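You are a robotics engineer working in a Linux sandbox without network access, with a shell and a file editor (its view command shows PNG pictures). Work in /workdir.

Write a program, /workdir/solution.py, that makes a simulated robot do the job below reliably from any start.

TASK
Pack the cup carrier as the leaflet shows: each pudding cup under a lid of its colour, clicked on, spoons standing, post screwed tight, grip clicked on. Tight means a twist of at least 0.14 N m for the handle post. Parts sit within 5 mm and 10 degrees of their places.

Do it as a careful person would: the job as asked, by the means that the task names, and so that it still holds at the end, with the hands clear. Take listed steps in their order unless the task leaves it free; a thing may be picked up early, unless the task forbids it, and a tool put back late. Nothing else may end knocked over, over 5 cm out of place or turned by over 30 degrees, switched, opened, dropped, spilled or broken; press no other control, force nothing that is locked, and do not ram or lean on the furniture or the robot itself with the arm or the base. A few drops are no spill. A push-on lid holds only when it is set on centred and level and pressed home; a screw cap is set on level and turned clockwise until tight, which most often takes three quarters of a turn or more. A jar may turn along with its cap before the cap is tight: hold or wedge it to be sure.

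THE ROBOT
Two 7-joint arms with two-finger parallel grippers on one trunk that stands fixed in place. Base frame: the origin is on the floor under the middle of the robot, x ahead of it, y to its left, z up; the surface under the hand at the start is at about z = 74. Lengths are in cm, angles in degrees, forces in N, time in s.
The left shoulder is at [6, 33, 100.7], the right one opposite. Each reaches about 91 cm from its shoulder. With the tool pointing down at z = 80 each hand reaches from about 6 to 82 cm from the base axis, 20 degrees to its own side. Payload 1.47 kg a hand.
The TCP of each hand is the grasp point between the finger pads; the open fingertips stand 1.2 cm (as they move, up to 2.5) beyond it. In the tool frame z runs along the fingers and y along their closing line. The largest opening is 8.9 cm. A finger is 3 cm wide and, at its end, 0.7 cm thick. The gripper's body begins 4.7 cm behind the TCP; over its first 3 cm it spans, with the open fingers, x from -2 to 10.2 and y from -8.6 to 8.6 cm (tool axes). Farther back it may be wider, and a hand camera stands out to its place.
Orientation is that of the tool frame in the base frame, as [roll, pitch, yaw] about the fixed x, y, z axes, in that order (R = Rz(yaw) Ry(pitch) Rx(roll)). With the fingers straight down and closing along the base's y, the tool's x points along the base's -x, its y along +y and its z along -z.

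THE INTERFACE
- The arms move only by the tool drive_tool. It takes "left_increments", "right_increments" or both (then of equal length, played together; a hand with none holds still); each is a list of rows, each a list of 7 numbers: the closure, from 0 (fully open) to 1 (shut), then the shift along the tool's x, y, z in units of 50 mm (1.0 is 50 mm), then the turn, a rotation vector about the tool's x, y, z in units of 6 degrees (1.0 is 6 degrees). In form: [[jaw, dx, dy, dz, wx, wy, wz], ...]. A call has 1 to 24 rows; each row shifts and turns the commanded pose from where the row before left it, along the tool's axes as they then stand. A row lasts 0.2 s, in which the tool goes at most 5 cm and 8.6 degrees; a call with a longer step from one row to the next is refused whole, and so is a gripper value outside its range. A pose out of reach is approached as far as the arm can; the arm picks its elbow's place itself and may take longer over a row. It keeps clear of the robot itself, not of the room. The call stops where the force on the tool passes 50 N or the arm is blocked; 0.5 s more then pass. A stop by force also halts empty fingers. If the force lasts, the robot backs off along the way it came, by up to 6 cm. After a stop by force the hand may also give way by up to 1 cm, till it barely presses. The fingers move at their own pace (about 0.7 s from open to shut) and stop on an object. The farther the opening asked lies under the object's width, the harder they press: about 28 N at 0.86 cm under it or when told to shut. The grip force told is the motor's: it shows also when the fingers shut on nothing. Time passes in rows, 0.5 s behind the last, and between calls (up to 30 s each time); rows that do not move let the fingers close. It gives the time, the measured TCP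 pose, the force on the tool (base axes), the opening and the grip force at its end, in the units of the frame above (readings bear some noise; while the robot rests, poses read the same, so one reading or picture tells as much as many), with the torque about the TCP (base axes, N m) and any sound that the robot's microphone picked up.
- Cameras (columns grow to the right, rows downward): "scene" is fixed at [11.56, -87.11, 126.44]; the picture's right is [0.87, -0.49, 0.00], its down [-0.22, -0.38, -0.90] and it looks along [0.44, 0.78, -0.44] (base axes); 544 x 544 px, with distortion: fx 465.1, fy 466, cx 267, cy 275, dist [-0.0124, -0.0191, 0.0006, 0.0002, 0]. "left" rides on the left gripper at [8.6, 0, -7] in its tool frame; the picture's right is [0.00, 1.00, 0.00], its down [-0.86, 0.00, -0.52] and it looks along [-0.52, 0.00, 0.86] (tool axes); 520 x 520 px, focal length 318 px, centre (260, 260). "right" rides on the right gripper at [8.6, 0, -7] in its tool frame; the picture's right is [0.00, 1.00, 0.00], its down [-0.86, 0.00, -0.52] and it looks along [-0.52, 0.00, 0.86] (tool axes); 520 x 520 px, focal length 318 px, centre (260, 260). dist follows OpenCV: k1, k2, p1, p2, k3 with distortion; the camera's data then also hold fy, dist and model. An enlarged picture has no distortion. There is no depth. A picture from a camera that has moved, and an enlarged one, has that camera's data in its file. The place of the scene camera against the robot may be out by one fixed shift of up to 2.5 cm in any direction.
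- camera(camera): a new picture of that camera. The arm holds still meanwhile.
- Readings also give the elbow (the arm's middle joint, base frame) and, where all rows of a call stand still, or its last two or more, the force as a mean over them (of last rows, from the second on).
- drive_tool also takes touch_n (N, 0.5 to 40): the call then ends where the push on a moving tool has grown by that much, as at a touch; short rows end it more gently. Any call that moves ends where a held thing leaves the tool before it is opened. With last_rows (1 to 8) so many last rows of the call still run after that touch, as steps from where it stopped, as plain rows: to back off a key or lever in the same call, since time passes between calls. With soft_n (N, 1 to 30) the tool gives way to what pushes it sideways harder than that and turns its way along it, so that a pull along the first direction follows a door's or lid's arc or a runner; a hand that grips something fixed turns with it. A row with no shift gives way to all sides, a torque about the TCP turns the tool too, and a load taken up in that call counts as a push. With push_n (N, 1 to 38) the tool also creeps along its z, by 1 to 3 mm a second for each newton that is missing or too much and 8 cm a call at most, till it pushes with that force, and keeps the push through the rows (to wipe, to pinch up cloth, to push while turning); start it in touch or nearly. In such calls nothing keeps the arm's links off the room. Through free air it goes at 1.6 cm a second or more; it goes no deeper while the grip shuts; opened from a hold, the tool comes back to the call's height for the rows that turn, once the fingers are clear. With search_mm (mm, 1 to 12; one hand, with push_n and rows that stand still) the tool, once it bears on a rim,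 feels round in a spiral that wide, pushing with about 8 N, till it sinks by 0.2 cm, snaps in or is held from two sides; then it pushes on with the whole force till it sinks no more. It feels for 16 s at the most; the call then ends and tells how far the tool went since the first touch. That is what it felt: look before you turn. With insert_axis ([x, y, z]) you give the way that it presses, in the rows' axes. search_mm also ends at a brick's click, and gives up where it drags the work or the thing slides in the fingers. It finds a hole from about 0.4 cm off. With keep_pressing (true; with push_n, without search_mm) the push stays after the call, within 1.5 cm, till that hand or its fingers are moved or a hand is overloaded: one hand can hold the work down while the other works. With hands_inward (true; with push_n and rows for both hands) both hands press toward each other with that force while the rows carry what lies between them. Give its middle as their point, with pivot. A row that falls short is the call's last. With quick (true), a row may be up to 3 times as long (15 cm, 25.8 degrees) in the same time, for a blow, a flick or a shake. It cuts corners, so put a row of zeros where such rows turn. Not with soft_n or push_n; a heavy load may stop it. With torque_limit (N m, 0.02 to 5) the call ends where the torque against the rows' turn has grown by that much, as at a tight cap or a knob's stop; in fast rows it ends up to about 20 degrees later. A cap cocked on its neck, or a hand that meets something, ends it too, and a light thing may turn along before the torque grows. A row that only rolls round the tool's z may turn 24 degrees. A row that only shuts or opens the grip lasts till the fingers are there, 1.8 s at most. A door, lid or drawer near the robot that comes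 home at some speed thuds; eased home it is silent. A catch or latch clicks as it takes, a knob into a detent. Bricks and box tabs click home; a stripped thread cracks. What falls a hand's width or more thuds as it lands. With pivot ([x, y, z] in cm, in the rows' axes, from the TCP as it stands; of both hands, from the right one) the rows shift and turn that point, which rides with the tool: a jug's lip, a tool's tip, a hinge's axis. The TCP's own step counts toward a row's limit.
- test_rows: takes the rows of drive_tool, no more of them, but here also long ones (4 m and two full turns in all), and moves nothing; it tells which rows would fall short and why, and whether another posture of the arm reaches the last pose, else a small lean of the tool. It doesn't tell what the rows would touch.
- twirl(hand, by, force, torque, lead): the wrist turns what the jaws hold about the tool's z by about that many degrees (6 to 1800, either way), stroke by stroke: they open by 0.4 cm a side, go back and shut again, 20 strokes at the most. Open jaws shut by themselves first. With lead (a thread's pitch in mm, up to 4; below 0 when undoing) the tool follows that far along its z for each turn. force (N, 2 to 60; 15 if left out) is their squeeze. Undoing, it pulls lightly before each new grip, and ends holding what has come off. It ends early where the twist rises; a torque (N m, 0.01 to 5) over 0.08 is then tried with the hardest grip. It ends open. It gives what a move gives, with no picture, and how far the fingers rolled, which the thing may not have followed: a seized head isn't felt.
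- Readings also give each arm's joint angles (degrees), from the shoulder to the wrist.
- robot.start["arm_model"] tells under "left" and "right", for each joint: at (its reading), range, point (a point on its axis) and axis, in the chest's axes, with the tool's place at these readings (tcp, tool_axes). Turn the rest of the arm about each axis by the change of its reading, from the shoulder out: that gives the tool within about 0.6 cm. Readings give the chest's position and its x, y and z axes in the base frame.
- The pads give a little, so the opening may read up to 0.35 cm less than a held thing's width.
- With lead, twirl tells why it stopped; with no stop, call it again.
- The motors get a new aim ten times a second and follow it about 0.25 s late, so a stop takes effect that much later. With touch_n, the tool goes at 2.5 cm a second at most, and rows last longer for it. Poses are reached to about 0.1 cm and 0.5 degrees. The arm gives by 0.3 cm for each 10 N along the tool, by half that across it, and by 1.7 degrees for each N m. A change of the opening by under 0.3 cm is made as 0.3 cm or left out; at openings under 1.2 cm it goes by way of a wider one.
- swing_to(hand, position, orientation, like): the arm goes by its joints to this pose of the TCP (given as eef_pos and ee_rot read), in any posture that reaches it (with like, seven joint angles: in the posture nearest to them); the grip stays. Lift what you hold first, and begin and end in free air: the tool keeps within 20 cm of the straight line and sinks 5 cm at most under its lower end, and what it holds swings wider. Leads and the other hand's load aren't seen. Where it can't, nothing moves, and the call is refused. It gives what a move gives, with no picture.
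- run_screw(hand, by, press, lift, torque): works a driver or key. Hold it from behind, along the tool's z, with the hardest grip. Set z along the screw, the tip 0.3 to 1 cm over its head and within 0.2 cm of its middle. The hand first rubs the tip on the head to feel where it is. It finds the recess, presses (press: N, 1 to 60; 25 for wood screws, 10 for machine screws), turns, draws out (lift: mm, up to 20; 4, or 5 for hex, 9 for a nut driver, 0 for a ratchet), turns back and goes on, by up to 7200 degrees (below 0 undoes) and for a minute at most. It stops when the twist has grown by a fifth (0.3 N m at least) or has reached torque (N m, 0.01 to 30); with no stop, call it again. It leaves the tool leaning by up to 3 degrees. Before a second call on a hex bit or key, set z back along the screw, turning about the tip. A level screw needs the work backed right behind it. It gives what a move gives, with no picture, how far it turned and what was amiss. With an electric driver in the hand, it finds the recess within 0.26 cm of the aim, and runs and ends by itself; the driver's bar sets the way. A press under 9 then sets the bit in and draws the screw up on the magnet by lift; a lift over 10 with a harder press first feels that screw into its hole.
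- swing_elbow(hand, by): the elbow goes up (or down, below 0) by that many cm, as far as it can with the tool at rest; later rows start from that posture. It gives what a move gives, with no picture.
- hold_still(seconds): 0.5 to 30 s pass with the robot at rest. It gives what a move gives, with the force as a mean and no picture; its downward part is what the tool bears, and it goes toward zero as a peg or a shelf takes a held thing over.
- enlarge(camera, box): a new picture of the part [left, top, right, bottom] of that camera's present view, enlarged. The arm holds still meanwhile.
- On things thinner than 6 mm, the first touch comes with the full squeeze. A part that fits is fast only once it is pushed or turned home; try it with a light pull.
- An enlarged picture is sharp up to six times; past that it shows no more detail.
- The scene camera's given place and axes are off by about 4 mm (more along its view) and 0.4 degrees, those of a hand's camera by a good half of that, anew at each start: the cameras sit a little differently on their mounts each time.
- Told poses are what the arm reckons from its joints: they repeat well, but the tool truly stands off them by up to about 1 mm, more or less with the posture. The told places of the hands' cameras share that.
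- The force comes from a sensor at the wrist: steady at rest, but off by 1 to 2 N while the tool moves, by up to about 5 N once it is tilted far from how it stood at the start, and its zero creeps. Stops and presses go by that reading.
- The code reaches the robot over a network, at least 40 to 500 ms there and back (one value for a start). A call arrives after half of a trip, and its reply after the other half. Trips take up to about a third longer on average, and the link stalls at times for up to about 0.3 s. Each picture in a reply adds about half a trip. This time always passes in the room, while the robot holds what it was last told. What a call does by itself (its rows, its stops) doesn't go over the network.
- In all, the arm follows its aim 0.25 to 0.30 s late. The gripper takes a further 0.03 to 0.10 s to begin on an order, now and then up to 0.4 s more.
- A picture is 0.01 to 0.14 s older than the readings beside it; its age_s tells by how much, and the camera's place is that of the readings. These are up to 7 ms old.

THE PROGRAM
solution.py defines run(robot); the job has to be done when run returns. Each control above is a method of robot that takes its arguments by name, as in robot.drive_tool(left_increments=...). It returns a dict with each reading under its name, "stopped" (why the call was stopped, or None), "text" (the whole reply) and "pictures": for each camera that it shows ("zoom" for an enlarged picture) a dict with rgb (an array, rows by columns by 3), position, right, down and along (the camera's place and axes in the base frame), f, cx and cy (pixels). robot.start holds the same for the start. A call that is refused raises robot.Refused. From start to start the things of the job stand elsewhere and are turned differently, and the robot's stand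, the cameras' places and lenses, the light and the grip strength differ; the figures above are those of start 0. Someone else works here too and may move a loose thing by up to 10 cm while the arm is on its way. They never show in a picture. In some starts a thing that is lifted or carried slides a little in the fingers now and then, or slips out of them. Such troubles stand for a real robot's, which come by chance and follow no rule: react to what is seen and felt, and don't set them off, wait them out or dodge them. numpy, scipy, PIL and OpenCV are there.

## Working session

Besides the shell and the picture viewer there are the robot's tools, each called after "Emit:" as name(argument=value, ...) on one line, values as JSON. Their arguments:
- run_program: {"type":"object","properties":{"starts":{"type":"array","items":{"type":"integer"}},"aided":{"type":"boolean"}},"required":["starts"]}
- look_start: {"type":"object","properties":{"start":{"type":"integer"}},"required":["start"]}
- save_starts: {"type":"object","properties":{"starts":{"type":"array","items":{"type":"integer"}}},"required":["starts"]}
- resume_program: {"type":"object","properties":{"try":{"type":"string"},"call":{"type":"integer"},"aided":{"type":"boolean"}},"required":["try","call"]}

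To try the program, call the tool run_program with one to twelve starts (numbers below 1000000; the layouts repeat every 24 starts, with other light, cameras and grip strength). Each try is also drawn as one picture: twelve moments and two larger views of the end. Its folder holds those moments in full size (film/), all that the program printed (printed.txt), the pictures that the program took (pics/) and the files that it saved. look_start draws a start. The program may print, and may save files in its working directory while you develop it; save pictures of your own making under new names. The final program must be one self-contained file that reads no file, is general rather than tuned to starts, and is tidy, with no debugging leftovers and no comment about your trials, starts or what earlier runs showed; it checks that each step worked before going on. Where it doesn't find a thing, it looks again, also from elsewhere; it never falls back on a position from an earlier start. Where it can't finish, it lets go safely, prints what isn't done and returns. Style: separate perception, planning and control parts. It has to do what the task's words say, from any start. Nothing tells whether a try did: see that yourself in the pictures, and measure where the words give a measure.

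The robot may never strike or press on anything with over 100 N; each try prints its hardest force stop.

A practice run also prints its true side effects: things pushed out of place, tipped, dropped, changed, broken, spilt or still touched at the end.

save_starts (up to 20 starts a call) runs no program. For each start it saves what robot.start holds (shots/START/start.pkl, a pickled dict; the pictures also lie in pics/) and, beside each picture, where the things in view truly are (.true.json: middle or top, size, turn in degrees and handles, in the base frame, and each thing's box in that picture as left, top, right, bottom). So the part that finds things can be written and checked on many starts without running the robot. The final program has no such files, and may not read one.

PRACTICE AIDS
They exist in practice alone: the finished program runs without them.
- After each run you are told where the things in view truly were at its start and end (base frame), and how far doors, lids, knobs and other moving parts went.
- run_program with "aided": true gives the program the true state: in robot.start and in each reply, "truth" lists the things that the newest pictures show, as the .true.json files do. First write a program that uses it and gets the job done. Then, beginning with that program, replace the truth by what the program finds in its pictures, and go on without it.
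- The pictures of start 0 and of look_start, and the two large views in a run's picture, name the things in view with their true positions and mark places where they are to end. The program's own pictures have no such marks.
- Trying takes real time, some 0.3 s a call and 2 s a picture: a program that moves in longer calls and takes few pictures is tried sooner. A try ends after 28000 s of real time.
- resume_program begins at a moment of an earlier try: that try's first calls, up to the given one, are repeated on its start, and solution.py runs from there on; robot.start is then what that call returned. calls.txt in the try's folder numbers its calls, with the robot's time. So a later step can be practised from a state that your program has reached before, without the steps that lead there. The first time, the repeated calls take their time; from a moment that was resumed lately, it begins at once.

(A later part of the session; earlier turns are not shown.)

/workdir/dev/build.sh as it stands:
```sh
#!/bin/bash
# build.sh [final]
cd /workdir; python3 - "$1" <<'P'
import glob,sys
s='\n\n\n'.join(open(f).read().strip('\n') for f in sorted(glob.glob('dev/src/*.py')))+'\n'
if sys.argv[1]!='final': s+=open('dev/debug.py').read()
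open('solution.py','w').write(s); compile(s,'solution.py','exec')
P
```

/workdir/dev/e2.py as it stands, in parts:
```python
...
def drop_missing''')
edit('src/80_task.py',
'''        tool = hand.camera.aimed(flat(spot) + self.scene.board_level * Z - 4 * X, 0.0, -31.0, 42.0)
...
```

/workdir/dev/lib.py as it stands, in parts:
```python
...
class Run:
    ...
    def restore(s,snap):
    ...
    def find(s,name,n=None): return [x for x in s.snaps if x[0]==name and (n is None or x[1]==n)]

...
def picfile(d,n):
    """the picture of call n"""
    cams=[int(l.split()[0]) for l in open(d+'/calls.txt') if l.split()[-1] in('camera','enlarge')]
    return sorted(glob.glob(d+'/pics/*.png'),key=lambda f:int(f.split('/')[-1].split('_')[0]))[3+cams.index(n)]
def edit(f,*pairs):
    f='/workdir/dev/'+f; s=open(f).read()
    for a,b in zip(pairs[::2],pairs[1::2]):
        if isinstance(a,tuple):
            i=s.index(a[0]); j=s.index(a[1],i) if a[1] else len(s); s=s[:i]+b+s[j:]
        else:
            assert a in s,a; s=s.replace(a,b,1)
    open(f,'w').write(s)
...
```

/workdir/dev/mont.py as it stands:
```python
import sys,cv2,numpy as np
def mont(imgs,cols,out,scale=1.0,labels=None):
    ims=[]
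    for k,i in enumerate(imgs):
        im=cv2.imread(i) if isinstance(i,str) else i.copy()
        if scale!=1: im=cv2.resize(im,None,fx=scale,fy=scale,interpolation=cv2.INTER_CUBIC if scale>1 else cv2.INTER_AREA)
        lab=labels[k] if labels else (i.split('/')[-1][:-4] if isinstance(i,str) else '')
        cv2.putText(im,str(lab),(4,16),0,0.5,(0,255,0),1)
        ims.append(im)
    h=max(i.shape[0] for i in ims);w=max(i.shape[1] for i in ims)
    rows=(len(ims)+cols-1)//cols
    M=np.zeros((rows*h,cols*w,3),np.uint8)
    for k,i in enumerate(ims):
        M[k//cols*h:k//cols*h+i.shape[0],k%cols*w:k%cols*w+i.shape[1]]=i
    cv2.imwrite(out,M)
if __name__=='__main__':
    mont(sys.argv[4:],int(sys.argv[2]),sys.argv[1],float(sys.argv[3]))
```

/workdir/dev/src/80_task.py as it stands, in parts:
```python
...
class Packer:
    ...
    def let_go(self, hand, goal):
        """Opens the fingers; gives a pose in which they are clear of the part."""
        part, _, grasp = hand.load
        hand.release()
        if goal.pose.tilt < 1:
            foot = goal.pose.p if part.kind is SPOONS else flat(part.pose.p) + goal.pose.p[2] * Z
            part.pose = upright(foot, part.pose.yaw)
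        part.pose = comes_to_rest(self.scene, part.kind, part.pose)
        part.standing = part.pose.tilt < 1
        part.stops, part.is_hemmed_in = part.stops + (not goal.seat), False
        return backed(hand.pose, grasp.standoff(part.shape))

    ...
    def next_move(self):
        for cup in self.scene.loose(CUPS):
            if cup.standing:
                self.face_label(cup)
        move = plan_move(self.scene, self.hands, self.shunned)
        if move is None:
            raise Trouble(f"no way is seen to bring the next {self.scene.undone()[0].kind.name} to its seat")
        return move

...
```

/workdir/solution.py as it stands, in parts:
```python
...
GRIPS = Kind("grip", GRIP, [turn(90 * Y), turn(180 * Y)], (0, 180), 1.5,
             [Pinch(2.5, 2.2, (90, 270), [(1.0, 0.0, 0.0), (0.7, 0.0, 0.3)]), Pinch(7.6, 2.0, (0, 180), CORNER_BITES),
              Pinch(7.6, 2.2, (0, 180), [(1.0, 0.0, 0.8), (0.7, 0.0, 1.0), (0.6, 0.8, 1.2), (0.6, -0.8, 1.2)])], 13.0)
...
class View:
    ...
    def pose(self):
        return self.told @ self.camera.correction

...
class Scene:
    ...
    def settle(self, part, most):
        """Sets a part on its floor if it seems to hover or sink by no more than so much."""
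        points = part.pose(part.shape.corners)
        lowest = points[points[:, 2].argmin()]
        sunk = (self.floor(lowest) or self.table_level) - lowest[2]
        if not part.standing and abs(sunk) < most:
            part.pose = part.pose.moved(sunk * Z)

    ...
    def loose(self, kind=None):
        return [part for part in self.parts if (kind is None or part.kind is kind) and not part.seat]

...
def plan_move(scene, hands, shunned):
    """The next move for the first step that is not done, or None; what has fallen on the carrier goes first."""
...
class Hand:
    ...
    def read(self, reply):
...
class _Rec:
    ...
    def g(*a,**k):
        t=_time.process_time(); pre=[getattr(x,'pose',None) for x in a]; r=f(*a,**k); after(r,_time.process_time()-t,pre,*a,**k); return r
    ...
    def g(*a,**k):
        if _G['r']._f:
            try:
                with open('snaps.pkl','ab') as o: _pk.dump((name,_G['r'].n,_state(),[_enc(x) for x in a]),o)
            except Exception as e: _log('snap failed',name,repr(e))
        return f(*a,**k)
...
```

```bash
cd /workdir/dev; python3 - <<'P'
from lib import edit
edit('src/80_task.py',"""        part.standing = part.pose.tilt < 1
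""","""        part.standing = part.pose.tilt < 1
        self.scene.settle(part, 0.8)
""")
P
timeout 60 python3 - <<'P'
from lib import *
R=Run('029_start109')
for n in (687,705,722):
    sc,hands,sh=R.restore(R.find('plan_move',n)[0]); g=sc.loose(GRIPS)[0]; g.stops=1; sc.settle(g,0.8)
    m=plan_move(sc,hands,[]); print(n,m.hand.side,m.goal.pose.p.round(1),round(m.goal.pose.tilt))
P
python3 - < chk.py | grep -v "unused local"; ./build.sh final; cd ..; python3 -c "import ast;ast.parse(open('solution.py').read())"; wc -l solution.py; grep -nE "open\(|pickle|truth|_log|debug|TODO" solution.py; head -16 solution.py; grep -n "#" solution.py | grep -viE "=====|-----" | cut -c1-150 | wc -l
```

```text
687 left [61.4  3.4 75.6] 0
705 left [55.4  3.4 75.6] 0
722 left [61.4  3.4 75.6] 0
undefined []
unused ['run']
long [] lines 2577
2577 solution.py
"""Packs the cup carrier as its leaflet shows: cups, lids, spoons, handle post, grip."""

import itertools
import math
from collections import namedtuple
from contextlib import suppress
from functools import cached_property, lru_cache

import cv2
import numpy as np
from scipy.ndimage import gaussian_filter, gaussian_filter1d, maximum_filter
from scipy.optimize import least_squares
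from scipy.spatial import ConvexHull, cKDTree
from scipy.spatial.transform import Rotation


42
```

Emit:
run_program(starts=[200,201,202,203,204,205,206,207,208,209,210,211], aided=false)

```text
start 200: the program ran to its end; ended at 949 s after 598 calls; force stops 0; side effects: none; picture: runs/030_start200/film.png
truly, at the start (base frame, cm): yellow pudding cup middle [51.9, -8.6, 78.1], turned -169.0 degrees; teal sundae spoon middle [75.0, 29.0, 81.1], turned -90.0 degrees; pink pudding cup middle [70.2, 26.9, 78.1], turned 95.0 degrees; teal sundae spoon middle [75.0, 24.7, 81.1], turned -90.0 degrees; brown pudding cup middle [54.0, 27.5, 78.1], turned -90.0 degrees; teal sundae spoon middle [75.0, 20.4, 81.1], turned -90.0 degrees; brown pudding cup middle [65.0, 19.9, 78.1], turned 85.0 degrees; teal sundae spoon middle [75.0, 16.1, 81.1], turned -90.0 degrees; yellow pudding cup middle [63.5, 27.5, 78.1], turned -90.0 degrees; teal sundae spoon middle [75.0, 11.8, 81.1], turned -90.0 degrees; pink pudding cup middle [51.9, 13.2, 78.1], turned -10.0 degrees; teal sundae spoon middle [75.0, 7.5, 81.1], turned -90.0 degrees; yellow cup lid middle [78.3, -34.4, 76.4], turned -110.0 degrees; pink cup lid middle [47.7, -36.3, 76.1], turned 84.0 degrees; brown cup lid middle [62.0, -43.0, 76.4], turned 0.0 degrees; brown cup lid middle [65.2, -31.7, 76.4], turned -172.0 degrees
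truly, at the end (base frame, cm): yellow pudding cup middle [61.5, 0.0, 78.9], turned -93.0 degrees; teal sundae spoon middle [66.0, -20.1, 81.9], turned -89.0 degrees; pink pudding cup middle [61.6, -8.0, 78.9], turned -89.0 degrees; teal sundae spoon middle [66.0, 4.3, 81.9], turned -89.0 degrees; brown pudding cup middle [61.6, -15.9, 78.9], turned -90.0 degrees; teal sundae spoon middle [59.0, -3.9, 82.0], turned -89.0 degrees; brown pudding cup middle [70.5, 0.1, 78.9], turned -90.0 degrees; teal sundae spoon middle [73.3, -3.9, 81.9], turned -90.0 degrees; yellow pudding cup middle [70.6, -8.0, 78.9], turned -88.0 degrees; teal sundae spoon middle [59.1, -12.0, 82.0], turned -89.0 degrees; pink pudding cup middle [70.6, -15.8, 78.9], turned -89.0 degrees; teal sundae spoon middle [73.4, -11.9, 81.9], turned -90.0 degrees; yellow cup lid middle [61.5, 0.0, 81.6], turned 115.0 degrees; pink cup lid middle [61.6, -8.0, 81.6], turned -142.0 degrees; brown cup lid middle [61.6, -15.9, 81.6], turned 0.0 degrees; brown cup lid middle [70.5, 0.1, 81.6], turned -112.0 degrees
The carrier is packed.

start 201: the program ran to its end; ended at 1232 s after 858 calls; force stops 0; side effects: none; picture: runs/030_start201/film.png
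truly, at the start (base frame, cm): yellow pudding cup middle [49.6, 19.3, 78.1], turned -17.0 degrees; teal sundae spoon middle [75.0, 29.0, 81.1], turned -90.0 degrees; pink pudding cup middle [63.5, 10.5, 78.1], turned -90.0 degrees; teal sundae spoon middle [75.0, 24.7, 81.1], turned -90.0 degrees; brown pudding cup middle [51.3, 30.5, 78.1], turned 37.0 degrees; teal sundae spoon middle [75.0, 20.4, 81.1], turned -90.0 degrees; brown pudding cup middle [53.3, 11.2, 78.1], turned 150.0 degrees; teal sundae spoon middle [75.0, 16.1, 81.1], turned -90.0 degrees; yellow pudding cup middle [60.8, 28.8, 78.1], turned 170.0 degrees; teal sundae spoon middle [75.0, 11.8, 81.1], turned -90.0 degrees; pink pudding cup middle [50.9, -1.3, 78.1], turned -140.0 degrees; teal sundae spoon middle [75.0, 7.5, 81.1], turned -90.0 degrees; yellow cup lid middle [53.1, -25.4, 76.4], turned -178.0 degrees; pink cup lid middle [54.0, -35.2, 76.4], turned -90.0 degrees; brown cup lid middle [63.5, -43.9, 76.4], turned -90.0 degrees; brown cup lid middle [52.0, -46.6, 76.4], turned -91.0 degrees
truly, at the end (base frame, cm): yellow pudding cup middle [70.5, -7.9, 78.9], turned -89.0 degrees; teal sundae spoon middle [75.0, 29.0, 81.1], turned -90.0 degrees; pink pudding cup middle [61.4, -8.0, 78.9], turned -90.0 degrees; teal sundae spoon middle [75.0, 24.7, 81.1], turned -90.0 degrees; brown pudding cup middle [70.6, -0.1, 78.9], turned -88.0 degrees; teal sundae spoon middle [75.0, 20.4, 81.1], turned -90.0 degrees; brown pudding cup middle [61.4, -16.0, 78.9], turned -89.0 degrees; teal sundae spoon middle [75.0, 16.1, 81.1], turned -90.0 degrees; yellow pudding cup middle [61.5, -0.1, 78.9], turned -91.0 degrees; teal sundae spoon middle [75.0, 11.8, 81.1], turned -90.0 degrees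; pink pudding cup middle [70.6, -16.0, 78.9], turned -92.0 degrees; teal sundae spoon middle [58.8, -11.9, 81.9], turned -90.0 degrees; yellow cup lid middle [70.5, -7.9, 81.6], turned -178.0 degrees; pink cup lid middle [70.6, -16.0, 81.6], turned -90.0 degrees; brown cup lid middle [70.6, -0.1, 81.6], turned 1.0 degrees; brown cup lid middle [61.4, -16.0, 81.6], turned -74.0 degrees
Looking again: the spoon is not where it was.
Looking again: the spoon is not where it was.
Looking again: the spoon is not where it was.
Looking again: the spoon is not where it was.
Looking again: the spoon is not where it was.
Looking again: the spoon is not where it was.
Looking again: the spoon is not where it was.
Looking again: the spoon is not where it was.
Looking again: the spoon is not where it was.
Looking again: the spoon is not where it was.
Looking again: the spoon is not where it was.
Stopped: too much went wrong. Not done: spoon at (7.29, -4.0); spoon at (0.0, -12.2); spoon at (-7.29, -4.0); spoon at (7.29, 4.0); spoon at (-7.29, 4.0); spoon at (0.0, 12.2); post at (0, 0); grip at (0, 0).

start 202: the program ran to its end; ended at 1167 s after 783 calls; force stops 0; side effects: none; picture: runs/030_start202/film.png
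truly, at the start (base frame, cm): yellow pudding cup middle [68.0, 17.1, 78.1], turned 2.0 degrees; teal sundae spoon middle [75.0, 34.0, 81.1], turned -90.0 degrees; pink pudding cup middle [49.8, 4.7, 78.1], turned 117.0 degrees; teal sundae spoon middle [75.0, 29.7, 81.1], turned -90.0 degrees; brown pudding cup middle [51.4, 23.6, 78.1], turned 45.0 degrees; teal sundae spoon middle [75.0, 25.4, 81.1], turned -90.0 degrees; brown pudding cup middle [60.6, 25.4, 78.1], turned -11.0 degrees; teal sundae spoon middle [75.0, 21.1, 81.1], turned -90.0 degrees; yellow pudding cup middle [86.2, 34.8, 76.3], turned -100.0 degrees; teal sundae spoon middle [75.0, 16.8, 81.1], turned -90.0 degrees; pink pudding cup middle [57.3, 35.3, 78.1], turned -163.0 degrees; teal sundae spoon middle [75.0, 12.5, 81.1], turned -90.0 degrees; yellow cup lid middle [52.9, -31.1, 76.4], turned 103.0 degrees; pink cup lid middle [47.8, -11.4, 76.1], turned -112.0 degrees; brown cup lid middle [62.5, -23.3, 76.4], turned 8.0 degrees; brown cup lid middle [73.3, -44.0, 76.0], turned -109.0 degrees
truly, at the end (base frame, cm): yellow pudding cup middle [61.6, 4.9, 78.9], turned -87.0 degrees; teal sundae spoon middle [66.1, 9.2, 81.9], turned -90.0 degrees; pink pudding cup middle [61.5, -3.0, 78.9], turned -91.0 degrees; teal sundae spoon middle [58.8, 1.0, 81.9], turned -89.0 degrees; brown pudding cup middle [70.4, 5.0, 78.9], turned -90.0 degrees; teal sundae spoon middle [73.3, 1.0, 81.9], turned -90.0 degrees; brown pudding cup middle [61.5, -11.1, 78.9], turned -91.0 degrees; teal sundae spoon middle [58.7, -7.0, 81.9], turned -90.0 degrees; yellow pudding cup middle [70.6, -3.0, 78.9], turned -89.0 degrees; teal sundae spoon middle [66.1, -15.2, 81.9], turned -90.0 degrees; pink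 pudding cup middle [70.4, -11.0, 78.9], turned -87.0 degrees; teal sundae spoon middle [73.2, -7.0, 81.9], turned -90.0 degrees; yellow cup lid middle [61.6, 4.9, 81.6], turned 103.0 degrees; pink cup lid middle [61.5, -3.0, 81.6], turned -71.0 degrees; brown cup lid middle [61.5, -11.1, 81.6], turned 8.0 degrees; brown cup lid middle [70.4, 5.0, 81.6], turned 8.0 degrees
Looking again: the pink cup is not where it was.
The carrier is packed.

start 203: the program ran to its end; ended at 1419 s after 807 calls; force stops 0; side effects: none; picture: runs/030_start203/film.png
truly, at the start (base frame, cm): yellow pudding cup middle [49.4, 19.5, 78.1], turned 80.0 degrees; teal sundae spoon middle [75.0, 29.0, 81.1], turned -90.0 degrees; pink pudding cup middle [51.8, -8.4, 78.1], turned 37.0 degrees; teal sundae spoon middle [75.0, 24.7, 81.1], turned -90.0 degrees; brown pudding cup middle [59.9, 37.5, 76.3], turned 0.0 degrees; teal sundae spoon middle [75.0, 20.4, 81.1], turned -90.0 degrees; brown pudding cup middle [61.1, 19.7, 78.1], turned -107.0 degrees; teal sundae spoon middle [75.0, 16.1, 81.1], turned -90.0 degrees; yellow pudding cup middle [51.7, 0.9, 78.1], turned -20.0 degrees; teal sundae spoon middle [75.0, 11.8, 81.1], turned -90.0 degrees; pink pudding cup middle [55.0, 11.9, 78.1], turned -105.0 degrees; teal sundae spoon middle [75.0, 7.5, 81.1], turned -90.0 degrees; yellow cup lid middle [79.9, -35.6, 76.4], turned -172.0 degrees; pink cup lid middle [55.0, -33.2, 76.4], turned -112.0 degrees; brown cup lid middle [65.3, -44.9, 76.4], turned 70.0 degrees; brown cup lid middle [55.2, -46.3, 76.4], turned 50.0 degrees
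truly, at the end (base frame, cm): yellow pudding cup middle [70.5, -8.1, 78.9], turned -88.0 degrees; teal sundae spoon middle [66.0, -20.3, 81.9], turned -89.0 degrees; pink pudding cup middle [61.4, -8.0, 78.9], turned -90.0 degrees; teal sundae spoon middle [66.0, 4.2, 81.9], turned -90.0 degrees; brown pudding cup middle [61.6, -16.0, 78.9], turned -89.0 degrees; teal sundae spoon middle [58.7, -4.0, 81.9], turned -90.0 degrees; brown pudding cup middle [70.6, 0.0, 78.9], turned -93.0 degrees; teal sundae spoon middle [73.3, -4.0, 81.9], turned -90.0 degrees; yellow pudding cup middle [61.6, 0.0, 78.9], turned -90.0 degrees; teal sundae spoon middle [58.7, -12.0, 81.9], turned -90.0 degrees; pink cup lid middle [61.4, -8.0, 81.6], turned -116.0 degrees; brown cup lid middle [70.6, 0.0, 81.6], turned 162.0 degrees; brown cup lid middle [61.6, -16.0, 81.6], turned 54.0 degrees; yellow cup lid middle [61.6, 0.0, 81.6], turned -114.0 degrees; handle post middle [66.0, -8.0, 82.2], turned -89.0 degrees; carrying grip middle [66.0, -8.0, 88.0], turned 90.0 degrees
Looking again: the grip slipped from the fingers.
Looking again: the grip slipped from the fingers.
The carrier is packed.

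start 204: the program ran to its end; ended at 949 s after 583 calls; force stops 0; side effects: none; picture: runs/030_start204/film.png
truly, at the start (base frame, cm): yellow pudding cup middle [60.3, 24.8, 78.1], turned 19.0 degrees; teal sundae spoon middle [70.0, 39.0, 81.1], turned -90.0 degrees; pink pudding cup middle [46.0, 20.7, 78.1], turned 62.0 degrees; teal sundae spoon middle [70.0, 34.7, 81.1], turned -90.0 degrees; brown pudding cup middle [49.0, 37.5, 78.1], turned -90.0 degrees; teal sundae spoon middle [70.0, 30.4, 81.1], turned -90.0 degrees; brown pudding cup middle [76.0, 46.9, 76.2], turned -5.0 degrees; teal sundae spoon middle [70.0, 26.1, 81.1], turned -90.0 degrees; yellow pudding cup middle [58.9, 40.3, 78.1], turned 134.0 degrees; teal sundae spoon middle [70.0, 21.8, 81.1], turned -90.0 degrees; pink pudding cup middle [46.2, 5.9, 78.1], turned -154.0 degrees; teal sundae spoon middle [70.0, 17.5, 81.1], turned -90.0 degrees; yellow cup lid middle [44.1, -5.2, 76.4], turned -37.0 degrees; pink cup lid middle [42.7, -27.4, 76.0], turned -167.0 degrees; brown cup lid middle [62.9, -21.9, 76.4], turned 170.0 degrees; brown cup lid middle [50.6, -36.9, 76.4], turned 96.0 degrees
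truly, at the end (base frame, cm): yellow pudding cup middle [65.4, 1.8, 78.9], turned -93.0 degrees; teal sundae spoon middle [60.9, 14.0, 81.9], turned -90.0 degrees; pink pudding cup middle [65.4, -6.2, 78.9], turned -87.0 degrees; teal sundae spoon middle [53.6, 5.9, 81.9], turned -90.0 degrees; brown pudding cup middle [65.4, 9.8, 78.9], turned -90.0 degrees; teal sundae spoon middle [68.1, 5.5, 82.0], turned -90.0 degrees; brown pudding cup middle [56.4, -6.3, 78.9], turned -88.0 degrees; teal sundae spoon middle [53.5, -2.2, 81.9], turned -89.0 degrees; yellow pudding cup middle [56.3, 9.7, 78.9], turned -92.0 degrees; teal sundae spoon middle [60.8, -10.4, 81.9], turned -91.0 degrees; pink pudding cup middle [56.3, 1.9, 78.9], turned -94.0 degrees; teal sundae spoon middle [68.1, -2.2, 81.9], turned -90.0 degrees; yellow cup lid middle [56.3, 9.7, 81.6], turned -37.0 degrees; pink cup lid middle [56.3, 1.9, 81.6], turned 137.0 degrees; brown cup lid middle [65.4, 9.8, 81.6], turned -145.0 degrees; brown cup lid middle [56.4, -6.3, 81.6], turned 96.0 degrees
The carrier is packed.

start 205: the program ran to its end; ended at 1118 s after 739 calls; force stops 0; side effects: none; picture: runs/030_start205/film.png
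truly, at the start (base frame, cm): yellow pudding cup middle [80.7, 21.2, 76.2], turned -93.0 degrees; teal sundae spoon middle [70.0, 19.0, 81.1], turned -90.0 degrees; pink pudding cup middle [55.0, 25.9, 76.2], turned 1.0 degrees; teal sundae spoon middle [70.0, 14.7, 81.1], turned -90.0 degrees; brown pudding cup middle [46.4, 11.9, 78.1], turned -129.0 degrees; teal sundae spoon middle [70.0, 10.4, 81.1], turned -90.0 degrees; brown pudding cup middle [55.4, 9.6, 78.1], turned 107.0 degrees; teal sundae spoon middle [70.0, 6.1, 81.1], turned -90.0 degrees; yellow pudding cup middle [44.9, -11.5, 78.1], turned 28.0 degrees; teal sundae spoon middle [70.0, 1.8, 81.1], turned -90.0 degrees; pink pudding cup middle [65.4, 21.6, 78.1], turned 169.0 degrees; teal sundae spoon middle [70.0, -2.5, 81.1], turned -90.0 degrees; yellow cup lid middle [46.3, -21.2, 76.4], turned -108.0 degrees; pink cup lid middle [77.1, -45.9, 76.2], turned 179.0 degrees; brown cup lid middle [60.6, -54.6, 76.4], turned 105.0 degrees; brown cup lid middle [45.1, -51.9, 76.4], turned -96.0 degrees
truly, at the end (base frame, cm): yellow pudding cup middle [65.5, -18.2, 78.9], turned -90.0 degrees; teal sundae spoon middle [61.1, -5.8, 81.9], turned -90.0 degrees; pink pudding cup middle [65.4, -26.1, 78.9], turned -91.0 degrees; teal sundae spoon middle [53.7, -13.9, 81.9], turned -91.0 degrees; brown pudding cup middle [56.4, -26.0, 78.9], turned -90.0 degrees; teal sundae spoon middle [68.3, -14.1, 81.9], turned -91.0 degrees; brown pudding cup middle [65.6, -10.2, 78.9], turned -90.0 degrees; teal sundae spoon middle [53.6, -21.9, 81.9], turned -91.0 degrees; yellow pudding cup middle [56.5, -9.9, 78.9], turned -92.0 degrees; teal sundae spoon middle [60.8, -30.2, 81.9], turned -91.0 degrees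; pink pudding cup middle [56.4, -17.9, 78.9], turned -92.0 degrees; teal sundae spoon middle [68.3, -22.5, 82.0], turned -91.0 degrees; yellow cup lid middle [65.5, -18.2, 81.6], turned -49.0 degrees; pink cup lid middle [56.4, -17.9, 81.6], turned -123.0 degrees; brown cup lid middle [65.6, -10.2, 81.6], turned 121.0 degrees; brown cup lid middle [56.4, -26.0, 81.6], turned -36.0 degrees
Looking again: the brown lid is not where it was.
The carrier is packed.

start 206: the program ran to its end; ended at 1022 s after 643 calls; force stops 0; side effects: none; picture: runs/030_start206/film.png
truly, at the start (base frame, cm): yellow pudding cup middle [40.2, -13.8, 78.1], turned 63.0 degrees; teal sundae spoon middle [65.0, 24.0, 81.1], turned -90.0 degrees; pink pudding cup middle [38.7, 14.4, 78.1], turned 70.0 degrees; teal sundae spoon middle [65.0, 19.7, 81.1], turned -90.0 degrees; brown pudding cup middle [42.1, 26.2, 78.1], turned 176.0 degrees; teal sundae spoon middle [65.0, 15.4, 81.1], turned -90.0 degrees; brown pudding cup middle [50.8, 13.1, 78.1], turned -98.0 degrees; teal sundae spoon middle [65.0, 11.1, 81.1], turned -90.0 degrees; yellow pudding cup middle [56.4, 25.5, 78.1], turned 140.0 degrees; teal sundae spoon middle [65.0, 6.8, 81.1], turned -90.0 degrees; pink pudding cup middle [70.5, 20.1, 78.1], turned -121.0 degrees; teal sundae spoon middle [65.0, 2.5, 81.1], turned -90.0 degrees; yellow cup lid middle [53.5, -31.5, 76.4], turned -90.0 degrees; pink cup lid middle [64.2, -41.1, 76.4], turned -130.0 degrees; brown cup lid middle [53.5, -48.9, 76.4], turned -90.0 degrees; brown cup lid middle [41.0, -47.0, 76.4], turned -122.0 degrees
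truly, at the end (base frame, cm): yellow pudding cup middle [51.6, -5.0, 78.9], turned -87.0 degrees; teal sundae spoon middle [56.0, -0.8, 81.9], turned -89.0 degrees; pink pudding cup middle [51.5, -13.0, 78.9], turned -92.0 degrees; teal sundae spoon middle [48.7, -9.0, 81.9], turned -89.0 degrees; brown pudding cup middle [51.5, -21.0, 78.9], turned -89.0 degrees; teal sundae spoon middle [63.3, -8.9, 81.9], turned -90.0 degrees; brown pudding cup middle [60.5, -5.1, 78.9], turned -89.0 degrees; teal sundae spoon middle [48.7, -17.0, 81.9], turned -90.0 degrees; yellow pudding cup middle [60.5, -13.0, 78.9], turned -92.0 degrees; teal sundae spoon middle [56.1, -25.2, 81.9], turned -89.0 degrees; pink pudding cup middle [60.6, -20.9, 78.9], turned -93.0 degrees; teal sundae spoon middle [63.3, -16.9, 81.9], turned -90.0 degrees; yellow cup lid middle [51.6, -5.0, 81.6], turned -91.0 degrees; pink cup lid middle [60.6, -20.9, 81.6], turned -129.0 degrees; brown cup lid middle [60.5, -5.1, 81.6], turned -46.0 degrees; brown cup lid middle [51.5, -21.0, 81.6], turned -77.0 degrees
Looking again: the pink cup slipped from the fingers.
The carrier is packed.

start 207: the program ran to its end; ended at 984 s after 612 calls; force stops 0; side effects: none; picture: runs/030_start207/film.png
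truly, at the start (base frame, cm): yellow pudding cup middle [66.6, 15.7, 78.1], turned -3.0 degrees; teal sundae spoon middle [75.0, 34.0, 81.1], turned -90.0 degrees; pink pudding cup middle [49.2, -14.1, 78.1], turned 83.0 degrees; teal sundae spoon middle [75.0, 29.7, 81.1], turned -90.0 degrees; brown pudding cup middle [87.5, 27.3, 76.2], turned -55.0 degrees; teal sundae spoon middle [75.0, 25.4, 81.1], turned -90.0 degrees; brown pudding cup middle [69.0, 28.3, 78.1], turned -153.0 degrees; teal sundae spoon middle [75.0, 21.1, 81.1], turned -90.0 degrees; yellow pudding cup middle [52.7, 23.8, 78.1], turned 132.0 degrees; teal sundae spoon middle [75.0, 16.8, 81.1], turned -90.0 degrees; pink pudding cup middle [49.5, 5.2, 78.1], turned 80.0 degrees; teal sundae spoon middle [75.0, 12.5, 81.1], turned -90.0 degrees; yellow cup lid middle [66.2, -21.8, 76.4], turned -6.0 degrees; pink cup lid middle [53.5, -31.9, 76.4], turned -32.0 degrees; brown cup lid middle [68.6, -39.3, 76.4], turned -135.0 degrees; brown cup lid middle [55.3, -40.7, 76.4], turned 0.0 degrees
truly, at the end (base frame, cm): yellow pudding cup middle [61.3, 4.8, 78.9], turned -93.0 degrees; teal sundae spoon middle [66.0, 9.1, 81.9], turned -90.0 degrees; pink pudding cup middle [61.4, -3.2, 78.9], turned -89.0 degrees; teal sundae spoon middle [58.5, 1.0, 81.9], turned -91.0 degrees; brown pudding cup middle [61.2, -11.0, 78.9], turned -87.0 degrees; teal sundae spoon middle [73.0, 0.5, 82.0], turned -90.0 degrees; brown pudding cup middle [70.5, 4.7, 78.9], turned -90.0 degrees; teal sundae spoon middle [58.2, -7.3, 82.0], turned -90.0 degrees; yellow pudding cup middle [70.2, -3.3, 78.9], turned -93.0 degrees; teal sundae spoon middle [65.7, -15.4, 81.9], turned -91.0 degrees; pink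 pudding cup middle [70.1, -11.2, 78.9], turned -90.0 degrees; teal sundae spoon middle [73.1, -7.6, 82.0], turned -91.0 degrees; yellow cup lid middle [70.2, -3.3, 81.6], turned 98.0 degrees; pink cup lid middle [70.1, -11.2, 81.6], turned -33.0 degrees; brown cup lid middle [70.5, 4.7, 81.6], turned -61.0 degrees; brown cup lid middle [61.2, -11.0, 81.6], turned -1.0 degrees
Looking again: the yellow cup is not where it was.
The carrier is packed.

start 208: the program ran to its end; ended at 1103 s after 668 calls; force stops 0; side effects: none; picture: runs/030_start208/film.png
truly, at the start (base frame, cm): yellow pudding cup middle [58.2, 9.7, 78.1], turned 14.0 degrees; teal sundae spoon middle [70.0, 24.0, 81.1], turned -90.0 degrees; pink pudding cup middle [44.0, 21.6, 78.1], turned -31.0 degrees; teal sundae spoon middle [70.0, 19.7, 81.1], turned -90.0 degrees; brown pudding cup middle [81.5, 19.8, 76.2], turned -93.0 degrees; teal sundae spoon middle [70.0, 15.4, 81.1], turned -90.0 degrees; brown pudding cup middle [59.1, 17.3, 78.1], turned 19.0 degrees; teal sundae spoon middle [70.0, 11.1, 81.1], turned -90.0 degrees; yellow pudding cup middle [52.6, 26.6, 78.1], turned 67.0 degrees; teal sundae spoon middle [70.0, 6.8, 81.1], turned -90.0 degrees; pink pudding cup middle [49.0, 12.8, 78.1], turned 147.0 degrees; teal sundae spoon middle [70.0, 2.5, 81.1], turned -90.0 degrees; yellow cup lid middle [42.9, -32.5, 76.2], turned -114.0 degrees; pink cup lid middle [75.8, -49.0, 76.4], turned -5.0 degrees; brown cup lid middle [60.1, -51.3, 76.4], turned 154.0 degrees; brown cup lid middle [50.1, -42.3, 76.4], turned 113.0 degrees
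truly, at the end (base frame, cm): yellow pudding cup middle [56.5, -5.0, 78.9], turned -90.0 degrees; teal sundae spoon middle [61.0, -0.8, 81.9], turned -90.0 degrees; pink pudding cup middle [65.6, -21.0, 78.9], turned -91.0 degrees; teal sundae spoon middle [53.7, -9.0, 81.9], turned -90.0 degrees; brown pudding cup middle [56.5, -21.1, 78.9], turned -92.0 degrees; teal sundae spoon middle [68.3, -9.0, 81.9], turned -90.0 degrees; brown pudding cup middle [65.6, -5.0, 78.9], turned -89.0 degrees; teal sundae spoon middle [53.8, -17.0, 81.9], turned -89.0 degrees; yellow pudding cup middle [65.4, -13.0, 78.9], turned -90.0 degrees; teal sundae spoon middle [61.1, -25.2, 81.9], turned -90.0 degrees; pink pudding cup middle [56.4, -13.0, 78.9], turned -90.0 degrees; teal sundae spoon middle [68.3, -17.0, 81.9], turned -90.0 degrees; yellow cup lid middle [65.4, -13.0, 81.6], turned -11.0 degrees; pink cup lid middle [56.4, -13.0, 81.6], turned 55.0 degrees; brown cup lid middle [65.6, -5.0, 81.6], turned -176.0 degrees; brown cup lid middle [56.5, -21.1, 81.6], turned 116.0 degrees
The carrier is packed.

start 209: the program ran to its end; ended at 1154 s after 619 calls; force stops 0; side effects: none; picture: runs/030_start209/film.png
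truly, at the start (base frame, cm): yellow pudding cup middle [76.2, 44.5, 76.2], turned 152.0 degrees; teal sundae spoon middle [65.0, 39.0, 81.1], turned -90.0 degrees; pink pudding cup middle [39.7, 7.9, 78.1], turned -78.0 degrees; teal sundae spoon middle [65.0, 34.7, 81.1], turned -90.0 degrees; brown pudding cup middle [39.4, 39.9, 78.1], turned -126.0 degrees; teal sundae spoon middle [65.0, 30.4, 81.1], turned -90.0 degrees; brown pudding cup middle [42.2, 27.6, 78.1], turned -169.0 degrees; teal sundae spoon middle [65.0, 26.1, 81.1], turned -90.0 degrees; yellow pudding cup middle [55.2, 39.3, 78.1], turned -166.0 degrees; teal sundae spoon middle [65.0, 21.8, 81.1], turned -90.0 degrees; pink pudding cup middle [38.8, 18.8, 78.1], turned 178.0 degrees; teal sundae spoon middle [65.0, 17.5, 81.1], turned -90.0 degrees; yellow cup lid middle [71.3, -26.9, 76.4], turned 18.0 degrees; pink cup lid middle [42.2, -27.7, 76.4], turned 147.0 degrees; brown cup lid middle [55.3, -36.5, 76.4], turned 53.0 degrees; brown cup lid middle [40.6, -38.2, 76.0], turned 135.0 degrees
truly, at the end (base frame, cm): yellow pudding cup middle [51.6, 10.0, 78.9], turned -84.0 degrees; teal sundae spoon middle [56.0, 14.3, 81.9], turned -90.0 degrees; pink pudding cup middle [51.6, 2.1, 78.9], turned -90.0 degrees; teal sundae spoon middle [48.7, 6.1, 81.9], turned -89.0 degrees; brown pudding cup middle [60.6, 10.1, 78.9], turned -87.0 degrees; teal sundae spoon middle [63.3, 6.1, 81.9], turned -90.0 degrees; brown pudding cup middle [51.4, -6.0, 78.9], turned -91.0 degrees; teal sundae spoon middle [48.6, -1.6, 82.0], turned -90.0 degrees; yellow pudding cup middle [60.6, 2.0, 78.9], turned -91.0 degrees; teal sundae spoon middle [56.0, -10.5, 82.0], turned -91.0 degrees;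 pink pudding cup middle [60.5, -6.1, 78.9], turned -92.0 degrees; yellow cup lid middle [60.6, 2.0, 81.6], turned 18.0 degrees; pink cup lid middle [60.5, -6.1, 81.6], turned 147.0 degrees; brown cup lid middle [51.4, -6.0, 81.6], turned 52.0 degrees; brown cup lid middle [60.6, 10.1, 81.6], turned -67.0 degrees; yellow cup lid middle [51.6, 10.0, 81.6], turned 75.0 degrees
The carrier is packed.

start 210: the program ran to its end; ended at 929 s after 606 calls; force stops 0; side effects: none; picture: runs/030_start210/film.png
truly, at the start (base frame, cm): yellow pudding cup middle [49.0, 14.0, 78.1], turned -90.0 degrees; teal sundae spoon middle [70.0, 24.0, 81.1], turned -90.0 degrees; pink pudding cup middle [58.5, 5.5, 78.1], turned -90.0 degrees; teal sundae spoon middle [70.0, 19.7, 81.1], turned -90.0 degrees; brown pudding cup middle [46.0, 23.4, 78.1], turned -36.0 degrees; teal sundae spoon middle [70.0, 15.4, 81.1], turned -90.0 degrees; brown pudding cup middle [63.5, 14.2, 78.1], turned 65.0 degrees; teal sundae spoon middle [70.0, 11.1, 81.1], turned -90.0 degrees; yellow pudding cup middle [57.9, 26.7, 78.1], turned -57.0 degrees; teal sundae spoon middle [70.0, 6.8, 81.1], turned -90.0 degrees; pink pudding cup middle [47.1, -2.2, 78.1], turned 120.0 degrees; teal sundae spoon middle [70.0, 2.5, 81.1], turned -90.0 degrees; yellow cup lid middle [46.3, -49.6, 76.4], turned -169.0 degrees; pink cup lid middle [47.0, -18.7, 76.4], turned 151.0 degrees; brown cup lid middle [59.7, -51.0, 76.4], turned -33.0 degrees; brown cup lid middle [52.1, -41.5, 76.4], turned -76.0 degrees
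truly, at the end (base frame, cm): teal sundae spoon middle [61.0, -0.8, 81.9], turned -90.0 degrees; teal sundae spoon middle [68.3, -9.0, 81.9], turned -90.0 degrees; brown pudding cup middle [65.5, -5.1, 78.9], turned -91.0 degrees; yellow pudding cup middle [65.5, -13.0, 78.9], turned -88.0 degrees; teal sundae spoon middle [68.3, -16.9, 81.9], turned -90.0 degrees; yellow cup lid middle [65.5, -13.0, 81.6], turned -139.0 degrees; brown cup lid middle [65.5, -5.1, 81.6], turned -3.0 degrees; yellow cup lid middle [56.4, -5.1, 81.6], turned 25.0 degrees; pink cup lid middle [65.6, -20.9, 81.6], turned -89.0 degrees; carrying grip middle [61.0, -13.0, 88.0], turned -90.0 degrees
The carrier is packed.

start 211: the program ran to its end; ended at 972 s after 603 calls; force stops 0; side effects: none; picture: runs/030_start211/film.png
truly, at the start (base frame, cm): yellow pudding cup middle [39.0, 24.0, 78.1], turned -90.0 degrees; teal sundae spoon middle [60.0, 34.0, 81.1], turned -90.0 degrees; pink pudding cup middle [70.8, 30.3, 76.3], turned -104.0 degrees; teal sundae spoon middle [60.0, 29.7, 81.1], turned -90.0 degrees; brown pudding cup middle [50.4, 15.4, 78.1], turned 31.0 degrees; teal sundae spoon middle [60.0, 25.4, 81.1], turned -90.0 degrees; brown pudding cup middle [43.4, 33.0, 78.1], turned 64.0 degrees; teal sundae spoon middle [60.0, 21.1, 81.1], turned -90.0 degrees; yellow pudding cup middle [54.3, 32.0, 78.1], turned 156.0 degrees; teal sundae spoon middle [60.0, 16.8, 81.1], turned -90.0 degrees; pink pudding cup middle [37.3, 16.0, 78.1], turned -157.0 degrees; teal sundae spoon middle [60.0, 12.5, 81.1], turned -90.0 degrees; yellow cup lid middle [67.3, -37.9, 76.1], turned -66.0 degrees; pink cup lid middle [36.0, -2.1, 76.4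], turned -93.0 degrees; brown cup lid middle [57.1, -40.4, 76.4], turned 38.0 degrees; brown cup lid middle [41.0, -33.0, 76.4], turned 88.0 degrees
truly, at the end (base frame, cm): yellow pudding cup middle [46.4, 4.9, 78.9], turned -88.0 degrees; teal sundae spoon middle [50.9, 9.2, 81.9], turned -90.0 degrees; pink pudding cup middle [46.4, -3.2, 78.9], turned -87.0 degrees; teal sundae spoon middle [43.6, 0.9, 81.9], turned -90.0 degrees; brown pudding cup middle [55.3, 4.9, 78.9], turned -91.0 degrees; teal sundae spoon middle [58.2, 1.0, 81.9], turned -90.0 degrees; brown pudding cup middle [46.3, -11.1, 78.9], turned -89.0 degrees; teal sundae spoon middle [43.6, -7.1, 81.9], turned -89.0 degrees; yellow pudding cup middle [55.4, -3.0, 78.9], turned -92.0 degrees; teal sundae spoon middle [51.0, -15.3, 81.9], turned -90.0 degrees; pink pudding cup middle [55.4, -11.1, 78.9], turned -91.0 degrees; teal sundae spoon middle [58.2, -7.1, 81.9], turned -90.0 degrees; yellow cup lid middle [46.4, 4.9, 81.6], turned 31.0 degrees; pink cup lid middle [46.4, -3.2, 81.6], turned -94.0 degrees; brown cup lid middle [55.3, 4.9, 81.6], turned 97.0 degrees; brown cup lid middle [46.3, -11.1, 81.6], turned 87.0 degrees
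The carrier is packed.
```

```bash
cd /workdir; cp solution.py /workdir/dev/solution_030.py; ls runs/030_start201 runs/030_start201/film; ls runs/030_start201/pics/*.png | wc -l; head -3 runs/030_start201/calls.txt; grep -nE "camera" runs/030_start201/calls.txt | sed -n '95,135p' | tr '\n' ';' | tr -s ' '
```

```text
runs/030_start201:
calls.txt
film
film.png
pics
printed.txt
solution.py

runs/030_start201/film:
00_0s.png
01_40s.png
02_89s.png
03_139s.png
04_205s.png
05_288s.png
06_447s.png
07_615s.png
08_758s.png
09_890s.png
10_1098s.png
11_1232s.png
203
1 3.4 s drive_tool
2 6.6 s drive_tool
3 8.1 s swing_to
495:495 758.4 s camera;502:502 772.1 s camera;505:505 777.4 s camera;508:508 780.4 s camera;511:511 783.5 s camera;514:514 786.6 s camera;517:517 789.7 s camera;520:520 792.8 s camera;525:525 800.9 s camera;528:528 804.0 s camera;531:531 807.1 s camera;534:534 810.3 s camera;537:537 813.4 s camera;540:540 816.5 s camera;545:545 826.6 s camera;548:548 832.0 s camera;551:551 835.0 s camera;554:554 838.1 s camera;557:557 841.2 s camera;560:560 844.3 s camera;563:563 847.4 s camera;568:568 855.6 s camera;571:571 858.7 s camera;574:574 861.8 s camera;577:577 864.8 s camera;580:580 867.9 s camera;583:583 870.9 s camera;590:590 884.7 s camera;593:593 890.0 s camera;596:596 893.1 s camera;599:599 896.2 s camera;602:602 899.3 s camera;605:605 902.4 s camera;608:608 905.5 s camera;613:613 913.6 s camera;616:616 916.7 s camera;619:619 919.8 s camera;622:622 922.8 s camera;625:625 925.9 s camera;628:628 929.0 s camera;633:633 939.2 s camera;
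```

View /workdir/runs/030_start201/film.png

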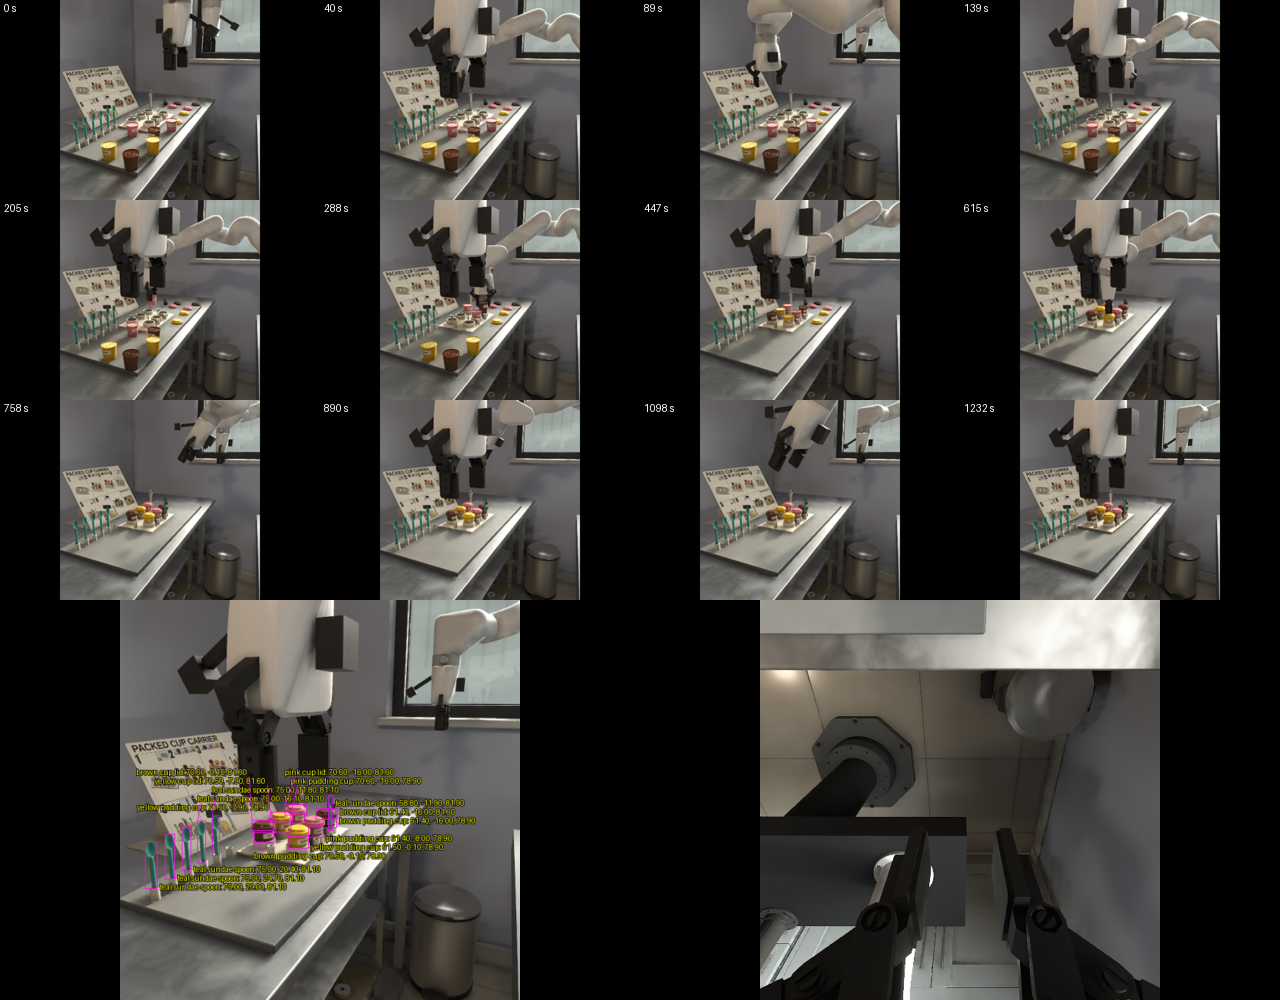

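```bash
cd /workdir/dev; grep -nE "camera" ../runs/030_start201/calls.txt | sed -n '84,96p' | tr '\n' ';' | tr -s ' '; python3 - <<'P'
from lib import *
d='/workdir/runs/030_start201'
cams=[int(l.split()[0]) for l in open(d+'/calls.txt') if l.split()[-1]=='camera']
i=cams.index(495); ns=cams[i-7:i+2]
ims=[]
for n in ns:
    f=picfile(d,n); im=cv2.imread(f); im=cv2.resize(im,(420,420)); cv2.putText(im,'%d %s'%(n,f.split('_')[-1][:-4]),(5,20),0,.7,(0,255,0),2); ims.append(im)
cv2.imwrite('/tmp/m.png',np.vstack([np.hstack(ims[k:k+3]) for k in (0,3,6)]))
P
```

```text
460:460 719.4 s camera;463:463 722.5 s camera;466:466 725.6 s camera;469:469 728.7 s camera;472:472 731.7 s camera;475:475 734.8 s camera;480:480 743.0 s camera;483:483 746.1 s camera;486:486 749.2 s camera;489:489 752.3 s camera;492:492 755.3 s camera;495:495 758.4 s camera;502:502 772.1 s camera;
```

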